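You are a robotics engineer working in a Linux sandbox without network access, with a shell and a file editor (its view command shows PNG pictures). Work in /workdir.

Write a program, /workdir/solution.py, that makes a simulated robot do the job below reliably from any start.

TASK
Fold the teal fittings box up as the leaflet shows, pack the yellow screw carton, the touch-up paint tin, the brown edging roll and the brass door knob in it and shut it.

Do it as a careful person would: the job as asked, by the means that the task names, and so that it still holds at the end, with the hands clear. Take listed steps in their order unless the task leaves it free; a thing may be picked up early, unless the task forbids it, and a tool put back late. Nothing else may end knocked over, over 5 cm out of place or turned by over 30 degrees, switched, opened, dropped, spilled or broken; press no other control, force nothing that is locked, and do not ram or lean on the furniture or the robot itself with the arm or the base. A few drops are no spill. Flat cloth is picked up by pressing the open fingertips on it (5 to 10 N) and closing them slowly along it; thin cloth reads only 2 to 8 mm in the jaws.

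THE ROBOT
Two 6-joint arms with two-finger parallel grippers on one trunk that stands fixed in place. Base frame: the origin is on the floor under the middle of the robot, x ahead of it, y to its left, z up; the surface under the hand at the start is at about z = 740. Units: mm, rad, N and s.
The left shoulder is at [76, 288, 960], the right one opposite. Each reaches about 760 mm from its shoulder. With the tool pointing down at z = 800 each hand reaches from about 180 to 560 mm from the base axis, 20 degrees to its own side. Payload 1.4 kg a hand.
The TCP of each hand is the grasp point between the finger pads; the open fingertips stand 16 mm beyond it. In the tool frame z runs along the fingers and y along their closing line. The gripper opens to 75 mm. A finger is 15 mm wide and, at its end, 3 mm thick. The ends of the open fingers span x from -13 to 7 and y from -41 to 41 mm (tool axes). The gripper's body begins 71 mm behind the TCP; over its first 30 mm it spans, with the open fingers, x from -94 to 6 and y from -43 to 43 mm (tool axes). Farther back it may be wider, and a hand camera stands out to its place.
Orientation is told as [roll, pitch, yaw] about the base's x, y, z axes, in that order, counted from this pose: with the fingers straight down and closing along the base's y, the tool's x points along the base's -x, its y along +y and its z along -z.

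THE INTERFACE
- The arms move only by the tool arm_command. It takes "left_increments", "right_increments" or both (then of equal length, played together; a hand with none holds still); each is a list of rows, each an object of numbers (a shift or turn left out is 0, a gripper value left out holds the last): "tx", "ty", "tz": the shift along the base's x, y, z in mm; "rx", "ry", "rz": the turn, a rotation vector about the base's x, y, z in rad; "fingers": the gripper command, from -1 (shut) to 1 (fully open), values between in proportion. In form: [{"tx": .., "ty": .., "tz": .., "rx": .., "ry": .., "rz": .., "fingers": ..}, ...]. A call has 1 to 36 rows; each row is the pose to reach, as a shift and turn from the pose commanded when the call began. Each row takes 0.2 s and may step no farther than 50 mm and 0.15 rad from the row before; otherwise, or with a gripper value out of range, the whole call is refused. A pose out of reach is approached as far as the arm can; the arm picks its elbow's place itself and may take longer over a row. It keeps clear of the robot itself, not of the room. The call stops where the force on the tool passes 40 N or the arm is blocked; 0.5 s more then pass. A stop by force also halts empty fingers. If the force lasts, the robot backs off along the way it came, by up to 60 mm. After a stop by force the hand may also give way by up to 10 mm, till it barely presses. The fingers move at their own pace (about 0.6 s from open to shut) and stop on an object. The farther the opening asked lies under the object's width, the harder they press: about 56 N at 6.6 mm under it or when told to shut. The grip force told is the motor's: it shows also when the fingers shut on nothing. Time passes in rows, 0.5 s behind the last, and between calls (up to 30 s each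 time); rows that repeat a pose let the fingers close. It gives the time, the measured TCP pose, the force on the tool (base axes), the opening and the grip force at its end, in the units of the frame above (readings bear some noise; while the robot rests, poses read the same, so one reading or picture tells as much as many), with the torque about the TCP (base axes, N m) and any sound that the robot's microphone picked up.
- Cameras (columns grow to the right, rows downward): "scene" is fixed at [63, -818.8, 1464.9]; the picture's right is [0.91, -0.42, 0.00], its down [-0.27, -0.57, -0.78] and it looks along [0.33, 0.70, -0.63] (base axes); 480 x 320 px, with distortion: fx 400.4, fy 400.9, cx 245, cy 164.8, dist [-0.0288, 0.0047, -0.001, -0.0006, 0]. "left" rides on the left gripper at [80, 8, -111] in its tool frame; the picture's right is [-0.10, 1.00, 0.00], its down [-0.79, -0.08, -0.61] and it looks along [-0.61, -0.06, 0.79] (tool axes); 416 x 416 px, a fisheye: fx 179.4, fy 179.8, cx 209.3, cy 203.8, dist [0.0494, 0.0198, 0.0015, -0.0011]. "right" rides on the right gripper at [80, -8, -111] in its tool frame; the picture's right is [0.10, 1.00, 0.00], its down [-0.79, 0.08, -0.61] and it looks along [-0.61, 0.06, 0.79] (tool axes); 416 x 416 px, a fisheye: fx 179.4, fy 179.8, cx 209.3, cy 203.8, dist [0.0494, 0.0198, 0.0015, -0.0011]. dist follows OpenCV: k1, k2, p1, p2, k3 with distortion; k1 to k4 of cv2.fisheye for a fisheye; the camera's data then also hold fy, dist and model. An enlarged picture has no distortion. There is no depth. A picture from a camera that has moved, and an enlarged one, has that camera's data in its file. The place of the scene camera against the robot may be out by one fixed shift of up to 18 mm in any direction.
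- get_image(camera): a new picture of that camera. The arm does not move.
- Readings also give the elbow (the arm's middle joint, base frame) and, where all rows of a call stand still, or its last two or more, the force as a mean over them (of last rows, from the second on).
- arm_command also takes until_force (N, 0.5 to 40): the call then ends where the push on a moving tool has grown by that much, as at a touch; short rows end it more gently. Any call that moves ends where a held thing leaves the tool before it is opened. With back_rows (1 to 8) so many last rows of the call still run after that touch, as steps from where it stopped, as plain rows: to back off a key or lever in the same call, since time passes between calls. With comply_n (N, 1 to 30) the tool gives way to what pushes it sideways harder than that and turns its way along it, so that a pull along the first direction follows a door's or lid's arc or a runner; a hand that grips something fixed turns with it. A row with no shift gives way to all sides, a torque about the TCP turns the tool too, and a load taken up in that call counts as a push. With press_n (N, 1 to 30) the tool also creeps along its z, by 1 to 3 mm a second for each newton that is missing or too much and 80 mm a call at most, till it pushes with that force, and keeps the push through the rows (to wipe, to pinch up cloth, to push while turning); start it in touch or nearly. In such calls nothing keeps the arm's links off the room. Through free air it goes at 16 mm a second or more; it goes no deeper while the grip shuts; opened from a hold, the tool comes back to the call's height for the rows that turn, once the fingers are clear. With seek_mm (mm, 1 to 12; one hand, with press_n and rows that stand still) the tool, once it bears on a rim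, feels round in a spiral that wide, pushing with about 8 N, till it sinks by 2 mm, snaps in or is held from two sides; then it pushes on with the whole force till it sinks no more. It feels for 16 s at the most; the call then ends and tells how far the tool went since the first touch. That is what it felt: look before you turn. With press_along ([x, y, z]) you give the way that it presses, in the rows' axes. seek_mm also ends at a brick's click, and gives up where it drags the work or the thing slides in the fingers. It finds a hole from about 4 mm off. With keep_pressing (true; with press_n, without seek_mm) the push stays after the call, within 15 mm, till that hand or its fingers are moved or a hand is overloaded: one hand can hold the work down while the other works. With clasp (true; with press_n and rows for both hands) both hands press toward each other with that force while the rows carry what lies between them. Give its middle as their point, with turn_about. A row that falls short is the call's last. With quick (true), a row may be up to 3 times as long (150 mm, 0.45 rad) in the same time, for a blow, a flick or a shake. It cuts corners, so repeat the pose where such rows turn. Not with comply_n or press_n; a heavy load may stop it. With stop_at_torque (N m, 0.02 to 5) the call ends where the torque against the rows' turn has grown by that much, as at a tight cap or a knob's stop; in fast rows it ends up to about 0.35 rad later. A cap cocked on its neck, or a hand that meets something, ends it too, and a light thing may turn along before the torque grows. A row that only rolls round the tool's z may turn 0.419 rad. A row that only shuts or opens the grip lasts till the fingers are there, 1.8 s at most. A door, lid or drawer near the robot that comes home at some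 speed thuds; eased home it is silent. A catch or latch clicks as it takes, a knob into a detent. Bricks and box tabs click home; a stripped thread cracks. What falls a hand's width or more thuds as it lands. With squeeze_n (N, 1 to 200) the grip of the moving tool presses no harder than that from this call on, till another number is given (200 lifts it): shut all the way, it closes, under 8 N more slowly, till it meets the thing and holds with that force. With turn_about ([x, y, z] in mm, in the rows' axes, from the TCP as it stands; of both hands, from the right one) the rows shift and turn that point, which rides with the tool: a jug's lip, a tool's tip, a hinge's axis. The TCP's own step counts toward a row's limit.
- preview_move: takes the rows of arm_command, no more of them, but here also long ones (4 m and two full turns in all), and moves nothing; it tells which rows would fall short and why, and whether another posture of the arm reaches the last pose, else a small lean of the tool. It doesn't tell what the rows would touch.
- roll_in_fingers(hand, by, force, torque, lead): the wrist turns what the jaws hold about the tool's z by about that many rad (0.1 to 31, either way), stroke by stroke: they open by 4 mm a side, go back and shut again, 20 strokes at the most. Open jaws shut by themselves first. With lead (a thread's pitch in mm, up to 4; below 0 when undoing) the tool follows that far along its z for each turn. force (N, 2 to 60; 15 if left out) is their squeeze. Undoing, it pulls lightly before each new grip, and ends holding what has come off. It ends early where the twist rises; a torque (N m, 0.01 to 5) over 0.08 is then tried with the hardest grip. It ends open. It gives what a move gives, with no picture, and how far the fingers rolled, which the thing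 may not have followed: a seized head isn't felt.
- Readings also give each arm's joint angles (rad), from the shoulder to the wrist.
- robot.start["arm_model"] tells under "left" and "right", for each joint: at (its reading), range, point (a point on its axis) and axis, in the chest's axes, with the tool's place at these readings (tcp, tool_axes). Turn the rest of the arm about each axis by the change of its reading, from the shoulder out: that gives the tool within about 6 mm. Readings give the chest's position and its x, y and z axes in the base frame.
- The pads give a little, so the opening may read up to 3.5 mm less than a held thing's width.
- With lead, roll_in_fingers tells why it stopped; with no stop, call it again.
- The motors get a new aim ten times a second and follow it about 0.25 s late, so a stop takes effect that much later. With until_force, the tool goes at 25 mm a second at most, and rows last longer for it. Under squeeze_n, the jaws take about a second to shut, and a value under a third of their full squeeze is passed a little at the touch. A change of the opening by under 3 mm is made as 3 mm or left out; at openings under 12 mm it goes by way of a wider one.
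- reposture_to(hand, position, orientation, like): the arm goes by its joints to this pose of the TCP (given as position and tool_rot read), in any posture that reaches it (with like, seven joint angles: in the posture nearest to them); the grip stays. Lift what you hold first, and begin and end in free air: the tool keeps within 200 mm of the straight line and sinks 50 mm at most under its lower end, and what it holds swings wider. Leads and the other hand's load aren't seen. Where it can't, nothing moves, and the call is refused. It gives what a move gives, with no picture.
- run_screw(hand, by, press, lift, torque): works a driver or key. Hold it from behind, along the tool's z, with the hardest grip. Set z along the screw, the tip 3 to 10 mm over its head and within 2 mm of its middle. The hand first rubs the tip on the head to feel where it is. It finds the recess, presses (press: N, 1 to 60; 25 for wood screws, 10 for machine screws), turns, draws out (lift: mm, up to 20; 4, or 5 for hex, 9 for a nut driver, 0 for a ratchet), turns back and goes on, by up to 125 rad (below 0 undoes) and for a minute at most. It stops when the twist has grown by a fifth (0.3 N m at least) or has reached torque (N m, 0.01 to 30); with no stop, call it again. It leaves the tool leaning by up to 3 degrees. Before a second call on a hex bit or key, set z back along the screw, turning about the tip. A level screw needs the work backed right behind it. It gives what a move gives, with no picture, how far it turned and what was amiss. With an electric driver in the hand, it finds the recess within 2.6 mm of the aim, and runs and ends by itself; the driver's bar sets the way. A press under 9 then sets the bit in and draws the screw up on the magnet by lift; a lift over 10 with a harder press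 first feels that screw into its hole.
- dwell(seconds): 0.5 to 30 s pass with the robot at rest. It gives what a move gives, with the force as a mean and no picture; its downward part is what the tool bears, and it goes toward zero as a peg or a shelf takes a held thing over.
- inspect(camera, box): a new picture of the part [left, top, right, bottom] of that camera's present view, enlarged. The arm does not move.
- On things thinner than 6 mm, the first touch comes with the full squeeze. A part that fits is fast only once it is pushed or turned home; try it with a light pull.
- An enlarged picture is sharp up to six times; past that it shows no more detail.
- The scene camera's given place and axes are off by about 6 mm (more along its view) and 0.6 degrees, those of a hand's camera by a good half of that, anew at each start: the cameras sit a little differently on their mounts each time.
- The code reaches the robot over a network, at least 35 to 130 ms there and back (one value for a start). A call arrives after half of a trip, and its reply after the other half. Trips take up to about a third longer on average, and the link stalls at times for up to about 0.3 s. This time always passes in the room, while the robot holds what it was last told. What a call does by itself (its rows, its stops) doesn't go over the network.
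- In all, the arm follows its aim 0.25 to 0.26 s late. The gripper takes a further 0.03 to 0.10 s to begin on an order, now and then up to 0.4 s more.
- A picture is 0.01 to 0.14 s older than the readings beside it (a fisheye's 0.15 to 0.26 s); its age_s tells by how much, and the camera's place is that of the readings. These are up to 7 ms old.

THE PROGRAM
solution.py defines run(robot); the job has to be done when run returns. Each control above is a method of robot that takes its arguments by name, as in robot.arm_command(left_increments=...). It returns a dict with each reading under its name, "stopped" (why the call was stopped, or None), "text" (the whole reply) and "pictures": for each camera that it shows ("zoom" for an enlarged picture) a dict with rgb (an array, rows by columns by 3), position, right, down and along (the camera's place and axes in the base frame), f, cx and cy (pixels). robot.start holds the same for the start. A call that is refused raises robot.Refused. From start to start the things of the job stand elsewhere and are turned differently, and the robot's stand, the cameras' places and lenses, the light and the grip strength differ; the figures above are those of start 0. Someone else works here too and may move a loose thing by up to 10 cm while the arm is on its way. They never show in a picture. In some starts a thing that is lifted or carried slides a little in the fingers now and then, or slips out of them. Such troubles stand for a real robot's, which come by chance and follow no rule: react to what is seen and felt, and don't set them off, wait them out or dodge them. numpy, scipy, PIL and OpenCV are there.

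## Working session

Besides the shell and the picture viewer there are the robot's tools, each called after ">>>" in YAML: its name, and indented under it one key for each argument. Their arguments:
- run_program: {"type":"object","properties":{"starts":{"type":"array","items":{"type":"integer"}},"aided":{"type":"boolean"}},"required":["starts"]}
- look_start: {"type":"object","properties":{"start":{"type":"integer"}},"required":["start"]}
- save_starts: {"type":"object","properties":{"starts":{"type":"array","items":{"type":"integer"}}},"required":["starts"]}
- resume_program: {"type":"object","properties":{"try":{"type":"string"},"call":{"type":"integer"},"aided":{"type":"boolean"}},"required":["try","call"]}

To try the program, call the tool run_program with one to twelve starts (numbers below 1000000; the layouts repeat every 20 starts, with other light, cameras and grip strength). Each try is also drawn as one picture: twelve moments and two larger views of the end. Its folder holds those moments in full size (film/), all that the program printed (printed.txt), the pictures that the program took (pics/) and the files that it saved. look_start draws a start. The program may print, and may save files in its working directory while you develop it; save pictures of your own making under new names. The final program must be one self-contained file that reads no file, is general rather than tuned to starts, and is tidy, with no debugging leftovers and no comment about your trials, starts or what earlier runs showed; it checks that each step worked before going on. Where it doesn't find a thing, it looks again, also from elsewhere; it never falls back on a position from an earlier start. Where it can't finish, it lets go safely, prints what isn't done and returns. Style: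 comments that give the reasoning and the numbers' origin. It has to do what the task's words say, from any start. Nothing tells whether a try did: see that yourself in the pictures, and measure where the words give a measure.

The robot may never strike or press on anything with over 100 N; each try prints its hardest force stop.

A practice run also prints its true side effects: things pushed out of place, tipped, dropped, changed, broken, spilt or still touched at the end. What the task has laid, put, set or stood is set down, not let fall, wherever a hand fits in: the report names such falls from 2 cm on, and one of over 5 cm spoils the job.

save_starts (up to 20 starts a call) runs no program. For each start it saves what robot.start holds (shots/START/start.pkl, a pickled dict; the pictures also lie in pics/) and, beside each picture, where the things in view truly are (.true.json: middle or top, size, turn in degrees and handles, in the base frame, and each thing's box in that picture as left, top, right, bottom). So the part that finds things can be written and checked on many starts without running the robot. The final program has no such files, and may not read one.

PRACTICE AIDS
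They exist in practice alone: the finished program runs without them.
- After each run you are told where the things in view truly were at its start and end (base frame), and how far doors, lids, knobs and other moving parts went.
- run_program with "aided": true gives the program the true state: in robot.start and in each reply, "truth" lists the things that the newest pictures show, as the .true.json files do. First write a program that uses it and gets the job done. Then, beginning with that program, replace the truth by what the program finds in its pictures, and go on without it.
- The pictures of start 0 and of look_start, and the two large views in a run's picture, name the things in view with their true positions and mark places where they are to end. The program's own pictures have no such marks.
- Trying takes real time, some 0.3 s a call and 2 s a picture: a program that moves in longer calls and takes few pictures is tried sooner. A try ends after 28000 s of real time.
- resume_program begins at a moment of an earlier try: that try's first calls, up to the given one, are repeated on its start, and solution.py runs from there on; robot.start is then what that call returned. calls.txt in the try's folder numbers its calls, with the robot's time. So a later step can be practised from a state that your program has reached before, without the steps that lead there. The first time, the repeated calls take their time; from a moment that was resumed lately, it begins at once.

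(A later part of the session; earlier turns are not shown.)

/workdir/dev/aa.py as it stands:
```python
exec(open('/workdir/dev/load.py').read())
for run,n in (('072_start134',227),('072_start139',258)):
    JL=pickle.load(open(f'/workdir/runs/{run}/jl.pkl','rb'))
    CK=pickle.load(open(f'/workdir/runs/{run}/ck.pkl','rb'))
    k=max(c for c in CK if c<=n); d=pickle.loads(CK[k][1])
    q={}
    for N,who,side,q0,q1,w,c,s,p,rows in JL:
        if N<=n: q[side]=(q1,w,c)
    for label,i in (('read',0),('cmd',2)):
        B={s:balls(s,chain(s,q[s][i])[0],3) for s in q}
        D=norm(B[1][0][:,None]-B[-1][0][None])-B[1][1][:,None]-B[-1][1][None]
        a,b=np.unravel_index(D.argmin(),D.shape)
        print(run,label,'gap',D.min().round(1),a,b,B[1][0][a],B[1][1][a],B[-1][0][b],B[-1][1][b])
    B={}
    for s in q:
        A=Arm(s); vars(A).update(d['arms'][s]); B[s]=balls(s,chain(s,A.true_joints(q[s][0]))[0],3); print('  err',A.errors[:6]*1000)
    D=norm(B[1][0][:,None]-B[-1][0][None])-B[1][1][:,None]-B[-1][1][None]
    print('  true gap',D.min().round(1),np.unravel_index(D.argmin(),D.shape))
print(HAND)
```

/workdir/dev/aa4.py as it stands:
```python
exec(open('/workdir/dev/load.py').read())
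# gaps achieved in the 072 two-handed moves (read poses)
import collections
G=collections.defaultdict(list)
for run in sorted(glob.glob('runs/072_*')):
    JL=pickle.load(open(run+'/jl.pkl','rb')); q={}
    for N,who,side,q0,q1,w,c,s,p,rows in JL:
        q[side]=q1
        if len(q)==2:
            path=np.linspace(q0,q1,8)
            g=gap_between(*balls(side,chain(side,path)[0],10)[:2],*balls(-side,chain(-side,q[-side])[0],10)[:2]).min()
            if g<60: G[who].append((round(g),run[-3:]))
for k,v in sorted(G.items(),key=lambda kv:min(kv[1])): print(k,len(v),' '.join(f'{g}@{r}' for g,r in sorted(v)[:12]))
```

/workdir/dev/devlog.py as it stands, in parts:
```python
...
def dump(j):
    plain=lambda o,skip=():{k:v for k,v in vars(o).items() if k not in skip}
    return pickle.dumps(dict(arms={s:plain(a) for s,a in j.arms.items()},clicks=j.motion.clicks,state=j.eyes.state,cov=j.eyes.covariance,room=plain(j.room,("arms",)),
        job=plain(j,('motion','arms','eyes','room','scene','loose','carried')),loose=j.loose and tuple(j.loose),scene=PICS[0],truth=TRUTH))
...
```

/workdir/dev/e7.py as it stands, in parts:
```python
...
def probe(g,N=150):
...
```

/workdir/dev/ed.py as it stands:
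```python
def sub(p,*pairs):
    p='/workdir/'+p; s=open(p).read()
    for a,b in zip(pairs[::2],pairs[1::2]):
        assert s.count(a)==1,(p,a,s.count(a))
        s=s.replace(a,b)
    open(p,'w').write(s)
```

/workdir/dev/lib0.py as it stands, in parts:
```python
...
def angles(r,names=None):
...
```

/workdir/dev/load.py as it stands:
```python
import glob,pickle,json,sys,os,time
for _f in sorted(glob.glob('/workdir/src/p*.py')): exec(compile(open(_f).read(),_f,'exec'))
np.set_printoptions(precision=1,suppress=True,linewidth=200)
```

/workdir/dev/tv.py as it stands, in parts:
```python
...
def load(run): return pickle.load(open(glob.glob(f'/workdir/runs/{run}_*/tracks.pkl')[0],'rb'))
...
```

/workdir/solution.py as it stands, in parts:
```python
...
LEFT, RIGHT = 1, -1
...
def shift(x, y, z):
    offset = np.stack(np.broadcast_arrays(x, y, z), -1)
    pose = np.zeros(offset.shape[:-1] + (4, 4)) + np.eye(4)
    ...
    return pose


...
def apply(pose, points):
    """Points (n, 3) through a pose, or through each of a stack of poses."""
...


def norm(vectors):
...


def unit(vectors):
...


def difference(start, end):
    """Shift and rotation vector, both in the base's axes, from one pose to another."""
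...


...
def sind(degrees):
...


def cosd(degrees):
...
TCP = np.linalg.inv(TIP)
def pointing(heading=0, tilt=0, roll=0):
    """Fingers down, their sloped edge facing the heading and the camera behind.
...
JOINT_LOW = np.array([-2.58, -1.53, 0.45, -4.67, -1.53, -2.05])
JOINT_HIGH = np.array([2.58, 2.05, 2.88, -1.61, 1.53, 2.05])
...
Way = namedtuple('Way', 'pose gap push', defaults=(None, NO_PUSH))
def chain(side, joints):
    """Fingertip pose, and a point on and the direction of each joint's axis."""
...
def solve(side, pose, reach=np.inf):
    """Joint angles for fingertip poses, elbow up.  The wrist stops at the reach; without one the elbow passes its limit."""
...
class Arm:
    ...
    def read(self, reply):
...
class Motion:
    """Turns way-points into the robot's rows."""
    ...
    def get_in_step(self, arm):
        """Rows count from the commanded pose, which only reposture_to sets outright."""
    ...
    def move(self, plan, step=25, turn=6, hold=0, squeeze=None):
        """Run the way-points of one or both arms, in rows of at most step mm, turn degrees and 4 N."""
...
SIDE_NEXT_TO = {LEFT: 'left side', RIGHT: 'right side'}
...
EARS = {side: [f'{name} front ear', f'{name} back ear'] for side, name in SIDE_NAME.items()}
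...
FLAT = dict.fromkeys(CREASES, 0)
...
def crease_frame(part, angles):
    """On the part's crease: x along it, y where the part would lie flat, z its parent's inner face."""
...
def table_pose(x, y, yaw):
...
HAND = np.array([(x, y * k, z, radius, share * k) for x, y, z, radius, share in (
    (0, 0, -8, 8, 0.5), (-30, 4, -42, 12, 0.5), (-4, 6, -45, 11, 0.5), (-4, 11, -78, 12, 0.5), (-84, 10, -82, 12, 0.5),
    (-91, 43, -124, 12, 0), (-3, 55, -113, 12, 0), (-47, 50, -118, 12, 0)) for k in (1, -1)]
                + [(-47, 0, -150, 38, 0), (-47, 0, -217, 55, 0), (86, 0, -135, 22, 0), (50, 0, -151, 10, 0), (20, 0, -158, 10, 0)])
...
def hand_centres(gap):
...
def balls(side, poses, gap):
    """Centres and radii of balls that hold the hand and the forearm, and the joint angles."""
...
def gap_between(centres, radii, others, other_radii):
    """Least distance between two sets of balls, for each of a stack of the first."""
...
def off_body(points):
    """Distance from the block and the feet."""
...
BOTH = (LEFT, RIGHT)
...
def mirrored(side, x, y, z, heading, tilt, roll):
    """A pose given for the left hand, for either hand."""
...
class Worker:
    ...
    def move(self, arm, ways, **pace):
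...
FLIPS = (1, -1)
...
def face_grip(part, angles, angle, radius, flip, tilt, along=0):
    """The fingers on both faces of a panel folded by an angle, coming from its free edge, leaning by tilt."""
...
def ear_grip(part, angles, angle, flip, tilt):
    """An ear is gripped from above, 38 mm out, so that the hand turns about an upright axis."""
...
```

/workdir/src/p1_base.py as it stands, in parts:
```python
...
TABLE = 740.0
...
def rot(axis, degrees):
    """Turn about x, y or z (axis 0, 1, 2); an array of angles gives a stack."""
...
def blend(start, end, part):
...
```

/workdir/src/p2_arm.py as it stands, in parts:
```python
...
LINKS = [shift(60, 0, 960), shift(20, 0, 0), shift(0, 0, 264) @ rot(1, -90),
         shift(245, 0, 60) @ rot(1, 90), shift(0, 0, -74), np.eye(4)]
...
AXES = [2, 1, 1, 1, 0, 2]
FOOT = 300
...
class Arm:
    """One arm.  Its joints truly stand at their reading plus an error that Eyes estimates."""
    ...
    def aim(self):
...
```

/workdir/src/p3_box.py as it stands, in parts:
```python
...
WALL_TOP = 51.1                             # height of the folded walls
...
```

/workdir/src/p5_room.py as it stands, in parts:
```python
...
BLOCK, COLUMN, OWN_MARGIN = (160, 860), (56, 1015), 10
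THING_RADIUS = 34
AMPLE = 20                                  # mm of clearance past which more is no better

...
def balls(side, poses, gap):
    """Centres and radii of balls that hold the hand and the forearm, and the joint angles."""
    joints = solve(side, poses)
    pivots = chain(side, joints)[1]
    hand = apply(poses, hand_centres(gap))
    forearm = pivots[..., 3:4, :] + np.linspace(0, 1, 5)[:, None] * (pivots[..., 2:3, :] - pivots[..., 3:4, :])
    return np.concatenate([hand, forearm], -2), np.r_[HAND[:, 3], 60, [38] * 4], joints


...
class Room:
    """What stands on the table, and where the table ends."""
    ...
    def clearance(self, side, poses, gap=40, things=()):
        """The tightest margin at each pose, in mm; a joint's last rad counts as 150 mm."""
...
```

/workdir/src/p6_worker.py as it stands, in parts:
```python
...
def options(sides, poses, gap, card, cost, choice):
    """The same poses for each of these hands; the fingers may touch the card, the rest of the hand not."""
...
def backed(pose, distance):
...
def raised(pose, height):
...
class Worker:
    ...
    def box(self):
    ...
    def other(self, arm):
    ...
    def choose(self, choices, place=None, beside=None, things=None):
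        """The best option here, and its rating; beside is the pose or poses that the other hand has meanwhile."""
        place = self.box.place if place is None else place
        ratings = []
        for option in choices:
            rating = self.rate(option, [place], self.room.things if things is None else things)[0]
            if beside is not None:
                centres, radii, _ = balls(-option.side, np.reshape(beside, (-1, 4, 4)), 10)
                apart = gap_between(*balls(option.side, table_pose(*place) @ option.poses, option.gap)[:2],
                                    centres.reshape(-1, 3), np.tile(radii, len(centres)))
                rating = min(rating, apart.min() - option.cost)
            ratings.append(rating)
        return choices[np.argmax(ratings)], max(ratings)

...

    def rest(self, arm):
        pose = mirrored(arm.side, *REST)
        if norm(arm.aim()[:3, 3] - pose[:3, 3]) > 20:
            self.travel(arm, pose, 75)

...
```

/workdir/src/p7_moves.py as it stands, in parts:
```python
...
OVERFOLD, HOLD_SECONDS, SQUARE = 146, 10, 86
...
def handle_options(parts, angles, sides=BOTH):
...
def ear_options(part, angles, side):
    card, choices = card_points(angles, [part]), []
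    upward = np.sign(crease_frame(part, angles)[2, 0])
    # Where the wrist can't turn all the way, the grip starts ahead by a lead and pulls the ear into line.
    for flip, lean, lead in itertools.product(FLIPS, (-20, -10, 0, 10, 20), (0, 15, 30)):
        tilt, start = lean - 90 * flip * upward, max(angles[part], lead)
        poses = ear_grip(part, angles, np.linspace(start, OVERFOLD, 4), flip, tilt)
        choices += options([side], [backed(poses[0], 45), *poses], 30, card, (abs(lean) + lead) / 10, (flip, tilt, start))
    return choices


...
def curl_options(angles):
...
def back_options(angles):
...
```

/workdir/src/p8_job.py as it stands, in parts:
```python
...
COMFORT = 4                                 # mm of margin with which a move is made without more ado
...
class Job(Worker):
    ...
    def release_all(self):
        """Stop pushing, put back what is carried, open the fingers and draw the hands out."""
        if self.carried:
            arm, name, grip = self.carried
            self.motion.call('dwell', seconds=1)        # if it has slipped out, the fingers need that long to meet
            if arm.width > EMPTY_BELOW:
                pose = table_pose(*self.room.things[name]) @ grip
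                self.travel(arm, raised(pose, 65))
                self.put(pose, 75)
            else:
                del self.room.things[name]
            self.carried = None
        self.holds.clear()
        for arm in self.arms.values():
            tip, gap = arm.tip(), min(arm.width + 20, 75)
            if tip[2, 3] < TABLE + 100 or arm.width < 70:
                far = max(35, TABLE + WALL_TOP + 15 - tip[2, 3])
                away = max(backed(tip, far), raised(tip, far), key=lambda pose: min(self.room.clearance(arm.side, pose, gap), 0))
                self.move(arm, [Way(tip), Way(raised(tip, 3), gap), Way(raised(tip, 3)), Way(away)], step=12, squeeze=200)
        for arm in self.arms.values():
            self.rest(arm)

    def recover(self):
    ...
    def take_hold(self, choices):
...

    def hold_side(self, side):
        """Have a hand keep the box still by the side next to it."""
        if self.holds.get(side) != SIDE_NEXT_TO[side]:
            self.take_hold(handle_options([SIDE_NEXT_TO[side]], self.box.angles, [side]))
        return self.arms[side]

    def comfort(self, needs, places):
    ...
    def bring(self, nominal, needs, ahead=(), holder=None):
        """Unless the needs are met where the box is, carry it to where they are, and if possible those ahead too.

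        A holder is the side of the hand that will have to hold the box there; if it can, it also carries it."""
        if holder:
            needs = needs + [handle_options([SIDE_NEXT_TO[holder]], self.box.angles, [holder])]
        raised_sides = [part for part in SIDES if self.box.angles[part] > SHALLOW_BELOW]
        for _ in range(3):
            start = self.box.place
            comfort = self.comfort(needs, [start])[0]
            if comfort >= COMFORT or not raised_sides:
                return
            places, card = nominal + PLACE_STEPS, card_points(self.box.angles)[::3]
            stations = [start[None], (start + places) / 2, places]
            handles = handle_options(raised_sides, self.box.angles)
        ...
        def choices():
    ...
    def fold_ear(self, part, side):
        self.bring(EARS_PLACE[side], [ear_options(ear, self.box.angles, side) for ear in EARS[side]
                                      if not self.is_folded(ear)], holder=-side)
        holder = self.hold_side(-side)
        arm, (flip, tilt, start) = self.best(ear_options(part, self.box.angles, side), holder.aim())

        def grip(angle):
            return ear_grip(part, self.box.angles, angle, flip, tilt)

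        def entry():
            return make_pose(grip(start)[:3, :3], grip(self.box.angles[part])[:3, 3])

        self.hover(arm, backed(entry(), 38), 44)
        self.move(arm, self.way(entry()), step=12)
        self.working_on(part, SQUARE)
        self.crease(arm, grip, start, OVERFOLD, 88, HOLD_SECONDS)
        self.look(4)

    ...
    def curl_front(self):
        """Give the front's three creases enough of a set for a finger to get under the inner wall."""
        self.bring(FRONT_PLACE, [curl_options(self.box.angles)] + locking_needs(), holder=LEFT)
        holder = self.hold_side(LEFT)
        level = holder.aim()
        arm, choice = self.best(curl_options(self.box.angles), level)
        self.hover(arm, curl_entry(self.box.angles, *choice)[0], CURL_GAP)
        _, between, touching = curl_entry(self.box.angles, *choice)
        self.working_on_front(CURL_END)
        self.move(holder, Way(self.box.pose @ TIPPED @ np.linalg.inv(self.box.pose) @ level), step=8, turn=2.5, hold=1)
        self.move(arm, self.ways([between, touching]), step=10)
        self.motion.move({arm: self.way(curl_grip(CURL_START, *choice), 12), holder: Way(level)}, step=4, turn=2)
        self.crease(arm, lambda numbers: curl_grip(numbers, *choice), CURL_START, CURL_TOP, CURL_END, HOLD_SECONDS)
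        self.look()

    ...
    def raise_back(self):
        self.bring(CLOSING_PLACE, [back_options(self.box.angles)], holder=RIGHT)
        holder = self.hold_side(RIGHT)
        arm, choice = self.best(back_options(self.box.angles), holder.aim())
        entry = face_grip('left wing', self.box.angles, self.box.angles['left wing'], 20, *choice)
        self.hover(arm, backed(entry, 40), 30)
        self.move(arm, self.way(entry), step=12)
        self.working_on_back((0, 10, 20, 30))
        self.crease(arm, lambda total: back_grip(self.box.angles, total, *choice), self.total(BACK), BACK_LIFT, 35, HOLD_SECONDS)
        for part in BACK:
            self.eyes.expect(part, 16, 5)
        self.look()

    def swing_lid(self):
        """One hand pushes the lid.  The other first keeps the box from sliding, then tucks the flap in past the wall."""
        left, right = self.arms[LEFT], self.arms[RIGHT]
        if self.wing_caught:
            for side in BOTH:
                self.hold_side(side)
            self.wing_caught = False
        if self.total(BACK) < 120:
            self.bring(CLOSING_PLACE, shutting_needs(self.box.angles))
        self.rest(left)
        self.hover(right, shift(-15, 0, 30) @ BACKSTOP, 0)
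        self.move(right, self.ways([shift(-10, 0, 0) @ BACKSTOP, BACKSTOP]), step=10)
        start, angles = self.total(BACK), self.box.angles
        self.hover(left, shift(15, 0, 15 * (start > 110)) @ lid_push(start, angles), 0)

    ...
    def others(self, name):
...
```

```bash
cd /workdir && cat > dev/aa5.py <<'E'
exec(open('/workdir/dev/load.py').read())
Q=[]
for run in sorted(glob.glob('runs/072_*')):
    JL=pickle.load(open(run+'/jl.pkl','rb')); q={}
    for N,who,side,q0,q1,w,c,s,p,rows in JL:
        q[side]=q1
        if len(q)==2 and not who.startswith(('release','travel')):
            for qq in (np.linspace(q0,q1,4)[1:] if who.startswith('crease') else [q1]):
                g=gap_between(*balls(side,chain(side,qq)[0],10)[:2],*balls(-side,chain(-side,q[-side])[0],10)[:2]).min()
                if g<50: Q.append((who,run[-3:],N,{side:chain(side,qq)[0],-side:chain(-side,q[-side])[0]}))
pickle.dump(Q,open('dev/pairs.pkl','wb')); print(len(Q))
E
python3 dev/aa5.py
cat > dev/probe2.py <<'E'
import pickle,re,time
def run(robot):
    M=Motion(robot); out=[]
    for a in M.arms.values(): M.get_in_step(a)
    M.move({a:Way(mirrored(a.side,400,260,900,0,0,0)) for a in M.arms.values()})
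    for a in M.arms.values(): M.get_in_step(a)
    rng=np.random.default_rng(int(abs(robot.start['left_position'][0])*1000)); n=0; t0=time.time()
    Q=pickle.load(open('/workdir/dev/pairs.pkl','rb'))
    def ok(side,P):
        q=solve(side,P); return (np.minimum(q-JOINT_LOW,JOINT_HIGH-q).min(-1)>0.01).all() and (off_body(apply(P,hand_centres(40)))-HAND[:,3]).min()>10
    ANG={**FLAT,'left side':86,'right side':86}
    while time.time()-t0<420:
        G={s:rng.choice([2,2,2,25,44]) for s in BOTH}; tag=None
        kind=rng.integers(3)
        if Q and kind==0:
            *tag,P=Q.pop(rng.integers(len(Q))); Pl,Pr=P[LEFT],P[RIGHT]; G={s:2 for s in BOTH}
            if 'lock' in tag[0]: G[RIGHT]=30
        elif kind==1:
            s=rng.choice(BOTH); B=table_pose(rng.uniform(350,480),rng.uniform(-70,70),rng.uniform(-35,35)); part=EARS[s][rng.integers(2)]
            flip=rng.choice(FLIPS); up=np.sign(crease_frame(part,ANG)[2,0])
            P={s:B@ear_grip(part,ANG,rng.uniform(20,146),flip,rng.uniform(-25,25)-90*flip*up),-s:B@face_grip(SIDE_NEXT_TO[-s],FLAT,87,25.5,rng.choice(FLIPS),rng.uniform(-20,35),rng.uniform(-45,45))}
            Pl,Pr=P[LEFT],P[RIGHT]
        else:
            c=np.array([rng.uniform(330,500),rng.uniform(-80,80)]); d=rng.uniform(-70,70); d=np.array([-sind(d),cosd(d)])
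            Pl,Pr=[shift(*(c+s*70*d),767+rng.uniform(0,60))@pointing(rng.uniform(-180,180),rng.uniform(-20,35),rng.uniform(-40,40)) for s in BOTH]
        if not ok(RIGHT,Pr): continue
        a,ra,_=balls(LEFT,Pl,G[LEFT]); b,rb,_=balls(RIGHT,Pr,G[RIGHT]); D=norm(a[:,None]-b)-ra[:,None]-rb
        i,j=np.unravel_index(D.argmin(),D.shape); d=unit(a[i]-b[j]) if tag else unit(a[len(HAND)-5]-b[len(HAND)-5]+rng.normal(0,30,3))
        S=np.arange(240,-140,-3.); P=shift(*np.outer(d,S))@Pl
        g=gap_between(*balls(LEFT,P,G[LEFT])[:2],b,rb)
        if g[0]<58 or g.min()>-10: continue
        k=np.argmax(g<58); P=P[k:k+31]
        if len(P)<31 or not ok(LEFT,P): continue
        rows={}
        for s,X in ((LEFT,P),(RIGHT,np.array([Pr]*31))):
            a=M.arms[s]; q0=solve(s,a.command); mid=chain(s,np.linspace(q0,solve(s,X[0]),6)[1:-1])[0]
            rows[a.name+'_increments']=[dict(zip(('tx','ty','tz','rx','ry','rz'),np.concatenate(difference(a.command@TCP,p@TCP)).tolist()),fingers=float(G[s]/37.5-1)) for p in np.concatenate([mid,X])]
        try: t=robot.preview_move(**rows)['text']
        except robot.Refused as e: t='refused '+str(e)
        out.append((P,Pr,G,t,tag,S[k:k+31])); n+=1
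    pickle.dump(out,open('probe.pkl','wb')); print(n)
E
cat src/p*.py dev/probe2.py > solution.py; python3 -m py_compile solution.py; echo ok
```

```text
384
ok
```

>>> run_program:
  starts: [1,2]

```text
start 1: the program ran to its end; ended at 90 s after 706 calls; force stops 0; side effects: none; picture: runs/074_start1/film.png
truly, at the start (base frame, mm): teal fittings box middle [369.0, -77.0, 741.0], turned -79.0 degrees; yellow screw carton middle [437.0, 281.0, 752.0], turned -155.0 degrees; teal fittings box inside top [371.0, -77.0, 743.0], turned -79.0 degrees; touch-up paint tin middle [462.0, 153.0, 755.0], turned -7.0 degrees; brown edging roll middle [255.0, -393.0, 751.0], turned 119.0 degrees; brass door knob middle [392.0, -337.0, 753.0], turned 141.0 degrees; teal fittings box left side middle [347.0, 41.0, 741.0], turned to 0.0 degrees (shut 90.0, open 0.0); teal fittings box left front ear middle [247.0, 22.0, 741.0], turned to -0.0 degrees (shut 90.0, open 0.0); teal fittings box left back ear middle [446.0, 60.0, 741.0], turned to 0.0 degrees (shut 90.0, open 0.0); teal fittings box right front ear middle [291.0, -215.0, 741.0], turned to -0.0 degrees (shut 90.0, open 0.0); teal fittings box front wall middle [270.0, -96.0, 741.0], turned to -0.0 degrees (shut 90.0, open 0.0); teal fittings box wall top middle [243.0, -101.0, 741.0], turned to -0.0 degrees (shut 90.0, open 0.0); teal fittings box inner wall middle [217.0, -106.0, 741.0], turned to -0.0 degrees (shut 90.0, open 0.0); teal fittings box right side middle [392.0, -196.0, 741.0], turned to 0.0 degrees (shut 90.0, open 0.0); teal fittings box back wall middle [468.0, -59.0, 741.0], turned to -0.0 degrees (shut 90.0, open 0.0); teal fittings box left lid wing middle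 [545.0, 68.0, 741.0], turned to 0.0 degrees (shut 90.0, open 0.0)
truly, at the end (base frame, mm): teal fittings box middle [369.0, -77.0, 741.0], turned -79.0 degrees; yellow screw carton middle [437.0, 281.0, 752.0], turned -155.0 degrees; teal fittings box inside top [371.0, -77.0, 743.0], turned -79.0 degrees; touch-up paint tin middle [462.0, 153.0, 755.0], turned -7.0 degrees; brown edging roll middle [255.0, -393.0, 751.0], turned 119.0 degrees; brass door knob middle [392.0, -337.0, 753.0], turned 141.0 degrees; teal fittings box right side middle [392.0, -196.0, 741.0], turned to 0.0 degrees (shut 90.0, open 0.0); teal fittings box right front ear middle [291.0, -215.0, 741.0], turned to -0.0 degrees (shut 90.0, open 0.0); teal fittings box right back ear middle [490.0, -177.0, 741.0], turned to 0.0 degrees (shut 90.0, open 0.0); teal fittings box front wall middle [270.0, -96.0, 741.0], turned to -0.0 degrees (shut 90.0, open 0.0); teal fittings box left back ear middle [446.0, 60.0, 741.0], turned to 0.0 degrees (shut 90.0, open 0.0); teal fittings box back wall middle [468.0, -59.0, 741.0], turned to -0.0 degrees (shut 90.0, open 0.0); teal fittings box right lid wing middle [586.0, -149.0, 741.0], turned to 0.0 degrees (shut 90.0, open 0.0); teal fittings box wall top middle [243.0, -101.0, 741.0], turned to -0.0 degrees (shut 90.0, open 0.0); teal fittings box left side middle [347.0, 41.0, 741.0], turned to 0.0 degrees (shut 90.0, open 0.0); teal fittings box inner wall middle [217.0, -106.0, 741.0], turned to -0.0 degrees (shut 90.0, open 0.0)
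truly, parts that move: teal fittings box left side turns from 90 (shut) to 0 (open) degrees: 0 at the start, 0 to 0 on the way, 0 at the end; teal fittings box left front ear turns from 90 (shut) to 0 (open) degrees: -0 at the start, -0 to -0 on the way, -0 at the end; teal fittings box left back ear turns from 90 (shut) to 0 (open) degrees: 0 at the start, 0 to 0 on the way, 0 at the end; teal fittings box right front ear turns from 90 (shut) to 0 (open) degrees: -0 at the start, -0 to -0 on the way, -0 at the end; teal fittings box front wall turns from 90 (shut) to 0 (open) degrees: -0 at the start, -0 to -0 on the way, -0 at the end; teal fittings box wall top turns from 90 (shut) to 0 (open) degrees: -0 at the start, -0 to -0 on the way, -0 at the end; teal fittings box inner wall turns from 90 (shut) to 0 (open) degrees: -0 at the start, -0 to -0 on the way, -0 at the end; teal fittings box right side turns from 90 (shut) to 0 (open) degrees: 0 at the start, 0 to 0 on the way, 0 at the end
701

start 2: the program ran to its end; ended at 53 s after 783 calls; force stops 0; side effects: none; picture: runs/074_start2/film.png
truly, at the start (base frame, mm): teal fittings box middle [326.0, 55.0, 741.0], turned -76.0 degrees; yellow screw carton middle [374.0, 353.0, 752.0], turned 126.0 degrees; teal fittings box inside top [328.0, 55.0, 743.0], turned -76.0 degrees; touch-up paint tin middle [319.0, 249.0, 755.0], turned 159.0 degrees; brown edging roll middle [223.0, -197.0, 751.0], turned -22.0 degrees; brass door knob middle [489.0, -233.0, 753.0], turned -134.0 degrees; teal fittings box right side middle [356.0, -62.0, 741.0], turned to 0.0 degrees (shut 90.0, open 0.0); teal fittings box right front ear middle [257.0, -87.0, 741.0], turned to -0.0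 degrees (shut 90.0, open 0.0); teal fittings box right back ear middle [453.0, -37.0, 741.0], turned to 0.0 degrees (shut 90.0, open 0.0); teal fittings box front wall middle [228.0, 30.0, 741.0], turned to -0.0 degrees (shut 90.0, open 0.0); teal fittings box left side middle [296.0, 172.0, 741.0], turned to 0.0 degrees (shut 90.0, open 0.0); teal fittings box left back ear middle [393.0, 196.0, 741.0], turned to 0.0 degrees (shut 90.0, open 0.0); teal fittings box wall top middle [202.0, 23.0, 741.0], turned to -0.0 degrees (shut 90.0, open 0.0); teal fittings box inner wall middle [176.0, 16.0, 741.0], turned to 0.0 degrees (shut 90.0, open 0.0); teal fittings box back wall middle [424.0, 79.0, 741.0], turned to -0.0 degrees (shut 90.0, open 0.0); teal fittings box left front ear middle [197.0, 146.0, 741.0], turned to -0.0 degrees (shut 90.0, open 0.0)
truly, at the end (base frame, mm): teal fittings box middle [326.0, 55.0, 741.0], turned -76.0 degrees; yellow screw carton middle [374.0, 353.0, 752.0], turned 126.0 degrees; teal fittings box inside top [328.0, 55.0, 743.0], turned -76.0 degrees; touch-up paint tin middle [319.0, 249.0, 755.0], turned 159.0 degrees; brown edging roll middle [223.0, -197.0, 751.0], turned -22.0 degrees; brass door knob middle [489.0, -233.0, 753.0], turned -134.0 degrees; teal fittings box left back ear middle [393.0, 196.0, 741.0], turned to 0.0 degrees (shut 90.0, open 0.0); teal fittings box left lid wing middle [492.0, 211.0, 741.0], turned to 0.0 degrees (shut 90.0, open 0.0); teal fittings box left side middle [296.0, 172.0, 741.0], turned to 0.0 degrees (shut 90.0, open 0.0); teal fittings box back wall middle [424.0, 79.0, 741.0], turned to -0.0 degrees (shut 90.0, open 0.0); fittings box leaflet middle [650.0, -311.0, 873.0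], turned -89.0 degrees; teal fittings box lid middle [516.0, 103.0, 741.0], turned to 0.0 degrees (shut 90.0, open 0.0); teal fittings box right side middle [356.0, -62.0, 741.0], turned to 0.0 degrees (shut 90.0, open 0.0); teal fittings box right front ear middle [257.0, -87.0, 741.0], turned to -0.0 degrees (shut 90.0, open 0.0); teal fittings box right back ear middle [453.0, -37.0, 741.0], turned to 0.0 degrees (shut 90.0, open 0.0); teal fittings box left front ear middle [197.0, 146.0, 741.0], turned to -0.0 degrees (shut 90.0, open 0.0)
truly, parts that move: teal fittings box right side turns from 90 (shut) to 0 (open) degrees: 0 at the start, 0 to 0 on the way, 0 at the end; teal fittings box right front ear turns from 90 (shut) to 0 (open) degrees: -0 at the start, -0 to -0 on the way, -0 at the end; teal fittings box right back ear turns from 90 (shut) to 0 (open) degrees: 0 at the start, 0 to 0 on the way, 0 at the end; teal fittings box front wall turns from 90 (shut) to 0 (open) degrees: -0 at the start, -0 to -0 on the way, -0 at the end; teal fittings box left side turns from 90 (shut) to 0 (open) degrees: 0 at the start, 0 to 0 on the way, 0 at the end; teal fittings box left back ear turns from 90 (shut) to 0 (open) degrees: 0 at the start, 0 to 0 on the way, 0 at the end; teal fittings box wall top turns from 90 (shut) to 0 (open) degrees: -0 at the start, -0 to -0 on the way, -0 at the end; teal fittings box inner wall turns from 90 (shut) to 0 (open) degrees: 0 at the start, 0 to 0 on the way, 0 at the end
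778
```

```bash
cd /workdir && cat > dev/aa2.py <<'E'
exec(open('/workdir/dev/load.py').read())
import collections
S=[]; T=collections.defaultdict(list)
for f in glob.glob('/workdir/runs/07[34]_*/probe.pkl'):
    for Pl,Pr,G,t,*more in pickle.load(open(f,'rb')):
        m=re.findall(r'\(row (\d+): ([^;]+); short by ([\d.]+) mm and ([\d.]+)',t)
        if not m:
            if 'every row' in t: S.append((Pl[-1],Pr,G,False))
            continue
        r,why,mm,rad=min(m,key=lambda x:int(x[0])); r=int(r)
        if 'other arm' not in why or r<6: continue
        S.append((Pl[r-5],Pr,G,True))
        if more and more[0]: T[more[0][0]].append((-more[1][r-5],more[0][1]))
pickle.dump(S,open('/workdir/dev/aa.pkl','wb')); print(len(S),sum(s[3] for s in S))
for k,v in sorted(T.items(),key=lambda kv:min(kv[1])): print(k,len(v),' '.join(f'{g:.0f}@{r}' for g,r in sorted(v)[:14]))
E
python3 dev/aa2.py | head -50
```

```text
2512 1217
let_go<crease<fold_ear 36 3@123 3@123 9@124 9@124 9@127 9@127 9@128 9@128 12@126 12@126 15@135 15@135 18@137 18@137
crease<fold_ear<stepped 236 6@134 6@134 9@139 9@139 15@123 15@123 15@127 15@127 15@136 15@136 18@123 18@123 18@128 18@128
crease<curl_front<form_front 12 33@128 33@128 45@136 45@136 51@126 51@126 54@123 54@123 54@128 54@128 54@135 54@135
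crease<raise_back<stepped 4 36@131 36@131 42@136 42@136
tuck_flap<swing_lid<shut 8 42@124 42@124 48@120 48@120 54@120 54@120 57@120 57@120
let_go<travel<rest 2 51@120 51@120
lift_off<lock_front<form_front 16 51@127 51@127 54@127 54@127 57@131 57@131 60@123 60@123 60@131 60@131 63@123 63@123 69@126 69@126
lock_front<form_front<stepped 26 54@127 54@127 60@123 60@123 60@131 60@131 60@131 60@131 60@131 60@131 60@131 60@131 60@131 60@131
press<lock_front<form_front 14 54@127 54@127 54@127 54@127 60@123 60@123 60@131 60@131 63@123 63@123 66@131 66@131 69@126 69@126
settle<press<lock_front 2 63@123 63@123
```

```bash
cd /workdir && cat > dev/aa3.py <<'E'
exec(open('/workdir/dev/load.py').read())
from scipy.optimize import minimize
S=pickle.load(open('/workdir/dev/aa.pkl','rb'))
P={1:np.array([s[0] for s in S]),-1:np.array([s[1] for s in S])}; hit=np.array([s[3] for s in S]); N=len(S)
def frames(k):
    q=solve(k,P[k]); pose=shift(0,FOOT*k,0); out=[]
    for i,(l,a) in enumerate(zip(LINKS,AXES)):
        pose=pose@l@rot(a,np.degrees(q[:,i])); out.append(pose)
    return out+[P[k]]
FR={k:frames(k) for k in P}
# (frame, paired, x,y,z,r)
def fit(init,label):
    idx=[];sg=[];fr=[]
    for i,(f,p,*_) in enumerate(init):
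        for s in ((1,-1) if p else (0,)): idx.append(i); sg.append(s); fr.append(f)
    idx=np.array(idx); M=np.c_[np.ones(len(idx)),sg,np.ones(len(idx))]
    R={k:np.stack([FR[k][f][:,:3,:3] for f in fr],1) for k in P}; T={k:np.stack([FR[k][f][:,:3,3] for f in fr],1) for k in P}
    x0=np.array([b[2:] for b in init],float)
    def ev(x,soft):
        x=x.reshape(-1,4); c=x[idx,:3]*M; r=x[idx,3]
        C={k:np.einsum('nkij,kj->nki',R[k],c)+T[k] for k in P}
        V=C[1][:,:,None]-C[-1][:,None]; L=norm(V); D=L-r[:,None]-r
        m=D.min((1,2)); W=np.exp(-(D-m[:,None,None])/soft); s=W.sum((1,2)); return m-soft*np.log(s),m,W/s[:,None,None],V/L[...,None]
    def f(x,soft):
        d,_,W,U=ev(x,soft); e=np.where(hit,d,np.minimum(d,0)); w=np.where(e>0,1.5,1)
        loss=(w*25*2*(np.sqrt(1+(e/5)**2)-1)).sum(); g=w*2*e/np.sqrt(1+(e/5)**2)
        W=W*g[:,None,None]; gl=(W[...,None]*U).sum(2); gr=-(W[...,None]*U).sum(1)
        gc=(np.einsum('nkij,nki->kj',R[1],gl)+np.einsum('nkij,nki->kj',R[-1],gr))*M
        G=np.zeros_like(x0); np.add.at(G[:,:3],idx,gc); np.add.at(G[:,3],idx,-W.sum((0,1))-W.sum((0,2)))
        reg=0.03*(x-x0.ravel()); return loss+(reg*(x-x0.ravel())).sum(),G.ravel()+2*reg
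    x=x0.ravel()
    for soft in (3,0.7): x=minimize(f,x,args=(soft,),jac=True,method='L-BFGS-B',options=dict(maxiter=60)).x
    d=ev(x,1)[1]; print(label,np.percentile(d[hit],[0,5,25,50,75,95,99,100]),d[hit].std().round(1),'miss',np.percentile(d[~hit],[0,5,50,95]))
    for b,v in zip(init,x.reshape(-1,4)): print('   ',b[:2],v.round())
    return x
hand=[(6,0,0,0,-15,15),(6,1,-5,15,-70,20),(6,1,-90,40,-115,22),(6,1,-5,50,-120,22),(6,0,-47,0,-150,45),(6,0,-47,0,-217,45),(6,0,90,0,-135,35),(6,0,40,0,-155,20)]
fore=[(3,0,0,0,0,45),(2,0,184,0,45,38),(2,0,122,0,30,38),(2,0,60,0,15,38),(2,0,0,0,0,45)]
fit(hand+fore,'A')
fit(hand+[(6,1,-47,50,-120,22),(6,1,-80,10,-80,15),(3,1,0,25,0,35),(3,0,40,0,-74,30),(3,0,-40,0,-74,30),(3,1,0,25,-74,30)]+fore,'B')
E
time python3 dev/aa3.py
```

```text
A [-31.3 -14.1  -4.8   0.3   3.8  14.6  31.7  51.8] 9.4 miss [-41.   -7.3   6.5  27. ]
    (6, 0) [ -4.   0. -15.   6.]
    (6, 1) [-16.  82. -48.   9.]
    (6, 1) [ -95.   41. -105.    8.]
    (6, 1) [ -38.   53. -114.   10.]
    (6, 0) [ -38.    0. -161.   21.]
    (6, 0) [ -47.    0. -196.   64.]
    (6, 0) [144.   0. -67.  15.]
    (6, 0) [  63.    0. -148.    8.]
    (3, 0) [-15.   0. -25.  68.]
    (2, 0) [184.   0.  48.  41.]
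    (2, 0) [120.   0.  31.  33.]
    (2, 0) [62.  0. 21. 58.]
    (2, 0) [ 0.  0. -0. 45.]
B [-23.9  -7.5  -3.1  -0.4   2.1   6.3  12.3  18.3] 4.4 miss [-15.4  -1.2   7.9  24.5]
    (6, 0) [-15.   0. -21.  11.]
    (6, 1) [-21.  27. -63.   1.]
    (6, 1) [-105.   42.  -99.    9.]
    (6, 1) [ 11.  59. -83.   5.]
    (6, 0) [ -36.    0. -155.   27.]
    (6, 0) [ -47.    0. -180.   30.]
    (6, 0) [ 101.    0. -148.    6.]
    (6, 0) [  48.    0. -149.    5.]
    (6, 1) [ -42.   71. -107.    4.]
    (6, 1) [-83.  22. -60.   5.]
    (3, 1) [  7.  10. -42.  30.]
    (3, 0) [ 65.   0. -68.  35.]
    (3, 0) [-30.   0. -75.  11.]
    (3, 1) [ -4.   8. -49.  29.]
    (3, 0) [  5.   0. -10.  48.]
    (2, 0) [203.   0.  56.  44.]
    (2, 0) [120.   0.  35.  22.]
    (2, 0) [51.  0.  5. 49.]
    (2, 0) [ 0.  0. -0. 45.]
real	0m38.482s
user	0m53.334s
sys	0m4.012s
```

```bash
cd /workdir && cat > dev/aa6.py <<'E'
exec(open('/workdir/dev/aa3.py').read().split("hand=[")[0])
G={k:np.array([s[2][k] for s in S],float) for k in (1,-1)}
def ev(H,extra,fore=(60,38)):
    C={}
    for k in P:
        c=H[None,:,:3]+G[k][:,None,None]*H[None,:,4,None]*np.array([0,1,0])
        hand=np.einsum('nij,nkj->nki',P[k][:,:3,:3],c)+P[k][:,None,:3,3]
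        p3,p2=FR[k][3][:,None,:3,3],FR[k][2][:,None,:3,3]
        C[k]=np.concatenate([hand,p3+np.linspace(0,1,5)[:,None]*(p2-p3)]+[apply(FR[k][3],[e[:3]]) for e in extra],1)
    r=np.r_[H[:,3],fore[0],[fore[1]]*4,[e[3] for e in extra]]
    D=norm(C[1][:,:,None]-C[-1][:,None])-r[:,None]-r; d=D.min((1,2))
    print(np.percentile(d[hit],[0,5,25,50,75,95,99,100]),d[hit].std().round(1),'miss',np.percentile(d[~hit],[0,5,50,95]))
    return D
ev(HAND,[])
ev(HAND,[(65,0,-68,35)])
ev(HAND,[(65,0,-68,35)],(50,40))
H=HAND.copy(); H[17,3]=42
D=ev(H,[(65,0,-68,35)],(50,40))
import collections
out=collections.defaultdict(list)
for Dn in D[hit]:
    i,j=np.unravel_index(Dn.argmin(),Dn.shape); f=lambda i:int(i//2*2 if i<16 else i); out[tuple(sorted((f(i),f(j))))].append(Dn.min())
for k,v in sorted(out.items(),key=lambda kv:-max(kv[1]))[:22]: print(k,len(v),np.percentile(v,[0,50,90,100]))
E
time python3 dev/aa6.py
```

```text
[-28.9 -21.4 -12.9  -3.    5.4  23.4  41.2  48.6] 14.0 miss [-34.1 -23.4 -12.7   7.7]
[-33.4 -23.3 -16.8 -11.7  -5.5   4.4  10.5  32.3] 8.7 miss [-34.1 -23.5 -12.9   7. ]
[-33.4 -23.2 -16.6 -10.9  -4.4   4.6  11.1  32.3] 8.8 miss [-34.1 -23.4 -12.8   7. ]
[-26.2 -21.3 -13.7  -6.8  -2.    5.2  12.1  32.3] 8.4 miss [-34.1 -23.4 -12.7   8.1]
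(8, 26) 8 [-1.5  4.5 20.8 32.3]
(12, 26) 9 [-23.1   3.4  20.   32.3]
(14, 26) 19 [-18.1  -8.6   7.8  24.5]
(10, 12) 59 [-23.4 -13.5  -1.   20.7]
(10, 26) 85 [-26.2  -5.4   5.6  20.6]
(8, 14) 17 [-15.7  -8.8   2.3  19.9]
(10, 21) 1 [17.6 17.6 17.6 17.6]
(4, 12) 2 [-2.   5.2 10.9 12.3]
(21, 24) 1 [11.2 11.2 11.2 11.2]
(26, 26) 190 [-13.2  -3.3   4.9  10.6]
(21, 26) 60 [-9.7 -1.9  3.6 10.2]
(16, 26) 42 [-16.9  -6.2   1.3  10.1]
(2, 10) 2 [-0.5  4.8  9.  10.1]
(18, 26) 53 [-20.3  -4.9   3.8   9.9]
(10, 17) 7 [-12.    2.    8.2   9.7]
(8, 10) 36 [-23.3  -9.6  -0.7   9.5]
(12, 16) 2 [-7.2  0.3  6.2  7.7]
(8, 17) 1 [7.3 7.3 7.3 7.3]
(16, 18) 5 [-15.7  -9.4   0.2   6.2]
(6, 8) 3 [-16.7 -12.9   1.9   5.6]
(10, 18) 8 [-15.9  -6.1   2.4   5.4]
(17, 26) 154 [-20.4  -4.9   1.3   5.2]
real	0m1.244s
user	0m1.155s
sys	0m0.225s
```

```bash
cd /workdir && cat > /tmp/e.py <<'E'
exec(open('dev/ed.py').read())
sub('src/p5_room.py','''    """Centres and radii of balls that hold the hand and the forearm, and the joint angles."""
    joints = solve(side, poses)
    pivots = chain(side, joints)[1]
    hand = apply(poses, hand_centres(gap))
    forearm = pivots[..., 3:4, :] + np.linspace(0, 1, 5)[:, None] * (pivots[..., 2:3, :] - pivots[..., 3:4, :])
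    return np.concatenate([hand, forearm], -2), np.r_[HAND[:, 3], 60, [38] * 4], joints
''','''    """Centres and radii of balls that hold the hand, the wrist's motor and the forearm, and the joint angles.

    The robot refuses a move at which these balls of its two arms are about to touch, as preview_move tells."""
    joints = solve(side, poses)
    _, pivots, axes = chain(side, joints)
    hand = apply(poses, hand_centres(gap))
    motor = pivots[..., 4:5, :] + 65 * axes[..., 4:5, :]
    forearm = pivots[..., 3:4, :] + np.linspace(0, 1, 5)[:, None] * (pivots[..., 2:3, :] - pivots[..., 3:4, :])
    return np.concatenate([hand, motor, forearm], -2), np.r_[HAND[:, 3], 36, 60, [38] * 4], joints
''')
E
python3 /tmp/e.py; python3 dev/aa.py | grep -v err | head -6; python3 dev/aa4.py | head -12
cat > dev/aa7.py <<'E'
exec(open('/workdir/dev/load.py').read())
A={s:Arm(s) for s in BOTH}; R=Room(A)
ANG={**FLAT,'left side':86,'right side':86}
for place in ((470,55,36),(373,16,-3),(415,0,13),(415,0,-13),(380,0,0),(430,30,38)):
  B=table_pose(*place); out=[]
  for side in BOTH:
    for part in EARS[side]:
        W=ear_options(part,ANG,side); W=[(o,min(R.clearance(side,B@o.poses,o.gap).min(),o.free)) for o in W]; W=[w for w in W if w[1]-w[0].cost>3]
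        if not W: out.append('-'); continue
        WB=[balls(side,B@np.array([blend(a,b,t) for a,b in zip(o.poses,o.poses[1:]) for t in (0.5,1)]),10)[:2] for o,_ in W]
        res=[]
        for alongs in ((0,),(-40,0,40)):
            best=-99
            for flip,tilt,al in itertools.product(FLIPS,(-15,0,15,30),alongs):
                g=face_grip(SIDE_NEXT_TO[-side],FLAT,87,25.5,flip,tilt,al)
                if R.clearance(-side,B@np.array([g,backed(g,45)]),40).min()<6: continue
                hb=balls(-side,B@g,10)[:2]
                best=max(best,*[gap_between(*wb,*hb).min() for wb in WB])
            res.append(round(best))
        out.append(res)
  print(place,out)
E
python3 dev/aa7.py
```

```text
072_start134 read gap -0.0 21 22 [391.1 -16.6 954.6] 36.0 [ 449.1  -66.2 1012.7] 60.0
072_start134 cmd gap 24.4 21 10 [490.4  88.3 960.7] 36.0 [520.2  32.3 925.8] 12.0
  true gap 10.3 (np.int64(21), np.int64(22))
072_start139 read gap 0.2 21 21 [431.3 101.7 960.1] 36.0 [466.5  38.8 963.7] 36.0
072_start139 cmd gap 28.1 21 21 [433.5 101.6 959.8] 36.0 [415.8   3.2 964.3] 36.0
  true gap 16.8 (np.int64(21), np.int64(21))
crease<curl_front<form_front 22 -19@131 -13@127 -12@131 -5@127 8@128 9@128 17@136 18@136 20@126 21@126 25@128 26@128
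let_go<crease<fold_ear 41 -9@123 -7@126 -6@127 -6@128 -5@124 0@137 2@123 6@136 7@120 7@139 8@135 11@127
travel<travel<hover 42 -9@123 -5@128 -4@126 -4@127 -2@124 0@123 3@137 5@120 15@136 19@139 21@135 23@127
crease<fold_ear<stepped 85 -4@126 -4@127 -3@123 -1@128 0@124 0@134 0@139 3@137 6@136 9@123 11@127 12@135
release_all 6 -1@134 -1@134 -1@134 -1@139 -1@139 -1@139
release_all<recover 8 -1@139 -1@139 -1@139 -1@139 0@134 0@134 0@134 0@134
let_go<travel<rest 9 7@139 16@135 19@127 21@136 25@128 33@131 36@120 51@126 56@124
travel<travel<rest 29 8@135 20@127 22@136 23@127 25@128 26@139 28@135 29@123 30@123 32@131 33@136 34@135
tuck_flap<swing_lid<shut 46 14@127 14@127 16@124 16@124 16@126 16@126 16@131 16@131 16@136 16@136 19@126 19@128
lift_off<lock_front<form_front 30 16@136 17@126 17@136 20@127 22@123 22@126 23@123 23@131 24@127 24@131 24@135 24@135
lock_front<form_front<stepped 32 16@136 17@126 24@123 24@131 24@135 25@127 25@128 27@120 27@127 28@123 31@135 31@137
press<lock_front<form_front 40 17@136 21@131 21@131 21@136 22@126 22@126 23@127 24@123 25@123 25@127 25@128 25@135
(470, 55, 36) [[45, 49], [68, 81], '-', '-']
(373, 16, -3) [[57, 78], '-', [74, 82], [48, 48]]
(415, 0, 13) [[58, 82], [68, 81], '-', '-']
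(415, 0, -13) ['-', '-', [58, 82], [68, 81]]
(380, 0, 0) [[57, 62], [27, 27], [57, 62], [27, 27]]
(430, 30, 38) [[50, 67], [68, 81], '-', '-']
```

```bash
cd /workdir && cat > /tmp/e.py <<'E'
exec(open('dev/ed.py').read())
sub('src/p5_room.py','''THING_RADIUS = 34
''','''ARMS_APART = 25                             # two hands' readings can be out against each other by 20 mm
THING_RADIUS = 34
''')
sub('src/p6_worker.py','''        """The best option here, and its rating; beside is the pose or poses that the other hand has meanwhile."""
''','''        """The best option here, and its rating; beside is the pose that the other hand has meanwhile."""
''','''                centres, radii, _ = balls(-option.side, np.reshape(beside, (-1, 4, 4)), 10)
                apart = gap_between(*balls(option.side, table_pose(*place) @ option.poses, option.gap)[:2],
                                    centres.reshape(-1, 3), np.tile(radii, len(centres)))
                rating = min(rating, apart.min() - option.cost)
''','''                apart = gap_between(*balls(option.side, table_pose(*place) @ option.poses, option.gap)[:2],
                                    *balls(-option.side, beside, 10)[:2])
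                rating = min(rating, apart.min() - ARMS_APART - option.cost)
''','''    def rest(self, arm):
''','''    def from_other(self, arm):
        """How far the arm is from the other one by their readings, and the direction that leads away."""
        (mine, radii, _), (others, _, _) = (balls(one.side, chain(one.side, one.joints)[0], one.width)
                                            for one in (arm, self.other(arm)))
        gaps = norm(mine[:, None] - others) - radii[:, None] - radii
        i, j = np.unravel_index(gaps.argmin(), gaps.shape)
        return gaps.min(), unit(mine[i] - others[j])

    def rest(self, arm):
''')
sub('src/p7_moves.py','''        poses = ear_grip(part, angles, np.linspace(start, OVERFOLD, 4), flip, tilt)
        choices += options([side], [backed(poses[0], 45), *poses], 30, card, (abs(lean) + lead) / 10, (flip, tilt, start))
''','''        poses = ear_grip(part, angles, np.linspace(start, OVERFOLD, 6), flip, tilt)
        choices += options([side], [backed(poses[0], 45), *poses, backed(poses[3], 60)], 30, card,
                           (abs(lean) + lead) / 10, (flip, tilt, start))
''')
sub('src/p8_job.py','''        for arm in self.arms.values():
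            tip, gap = arm.tip(), min(arm.width + 20, 75)
            if tip[2, 3] < TABLE + 100 or arm.width < 70:
                far = max(35, TABLE + WALL_TOP + 15 - tip[2, 3])
                away = max(backed(tip, far), raised(tip, far), key=lambda pose: min(self.room.clearance(arm.side, pose, gap), 0))
                self.move(arm, [Way(tip), Way(raised(tip, 3), gap), Way(raised(tip, 3)), Way(away)], step=12, squeeze=200)
        for arm in self.arms.values():
            self.rest(arm)
''','''        # Of two arms that all but touch, the robot lets only the upper one rise, and only away from the other.
        arms = sorted(self.arms.values(), key=lambda arm: -self.from_other(arm)[1][2])
        for arm in arms:
            apart, outward = self.from_other(arm)
            aside = shift(*np.maximum(outward, [-1, -1, 0]) * np.clip(ARMS_APART - apart, 0, 11))
            tip, gap = aside @ arm.tip(), min(arm.width + 20, 75)
            if tip[2, 3] < TABLE + 100 or arm.width < 70:
                far = max(35, TABLE + WALL_TOP + 15 - tip[2, 3])
                away = max(backed(tip, far), raised(tip, far), key=lambda pose: min(self.room.clearance(arm.side, pose, gap), 0))
                self.move(arm, [Way(tip), Way(raised(tip, 3), gap), Way(raised(tip, 3)), Way(aside @ away)], step=12, squeeze=200)
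        for arm in arms:
            self.rest(arm)
''','''    def hold_side(self, side):
        """Have a hand keep the box still by the side next to it."""
        if self.holds.get(side) != SIDE_NEXT_TO[side]:
            self.take_hold(handle_options([SIDE_NEXT_TO[side]], self.box.angles, [side]))
        return self.arms[side]
''','''    def side_grips(self, side):
        return handle_options([SIDE_NEXT_TO[side]], self.box.angles, [side])

    def hold_for(self, choices):
        """For a move of one hand, have the other keep the box still by the side next to it, and leave the move room."""
        side, unhindered = -choices[0].side, self.choose(choices)[1]

        def hindrance(pose):
            return unhindered - self.choose(choices, beside=pose)[1]

        if self.holds.get(side) != SIDE_NEXT_TO[side] or hindrance(self.arms[side].aim()) > max(unhindered - COMFORT, 3):
            self.take_hold([option._replace(cost=option.cost + hindrance(self.box.pose @ option.poses[0]))
                            for option in self.side_grips(side)])
        return self.arms[side]
''','''            needs = needs + [handle_options([SIDE_NEXT_TO[holder]], self.box.angles, [holder])]
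''','''            needs = needs + [self.side_grips(holder)]
''','''        holder = self.hold_side(-side)
''','''        holder = self.hold_for(ear_options(part, self.box.angles, side))
''','''        holder = self.hold_side(LEFT)
''','''        holder = self.hold_for(curl_options(self.box.angles))
''','''        holder = self.hold_side(RIGHT)
''','''        holder = self.hold_for(back_options(self.box.angles))
''','''                self.hold_side(side)
''','''                self.take_hold(self.side_grips(side))
''')
E
python3 /tmp/e.py; grep -n "beside=\|, beside\|best(" src/p*.py; ls -d runs/039_*; ls /tmp/D.pkl
```

```text
src/p6_worker.py:81:    def choose(self, choices, place=None, beside=None, things=None):
src/p6_worker.py:89:                                    *balls(-option.side, beside, 10)[:2])
src/p8_job.py:74:    def best(self, choices, beside=None):
src/p8_job.py:76:        option, rating = self.choose(choices, beside=beside)
src/p8_job.py:101:        arm, (part, grip) = self.best(choices)
src/p8_job.py:115:            return unhindered - self.choose(choices, beside=pose)[1]
src/p8_job.py:233:        before, (arm, choice) = self.box.angles[part], self.best(choices())
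src/p8_job.py:244:        arm, (flip, tilt, start) = self.best(ear_options(part, self.box.angles, side), holder.aim())
src/p8_job.py:275:        arm, choice = self.best(curl_options(self.box.angles), level)
src/p8_job.py:370:        arm, choice = self.best(back_options(self.box.angles), holder.aim())
src/p8_job.py:594:            arm, slot = self.best(slots)
runs/039_start0
runs/039_start12
runs/039_start14
runs/039_start15
runs/039_start16
runs/039_start17
runs/039_start2
runs/039_start3
runs/039_start7
runs/039_start8
/tmp/D.pkl
```

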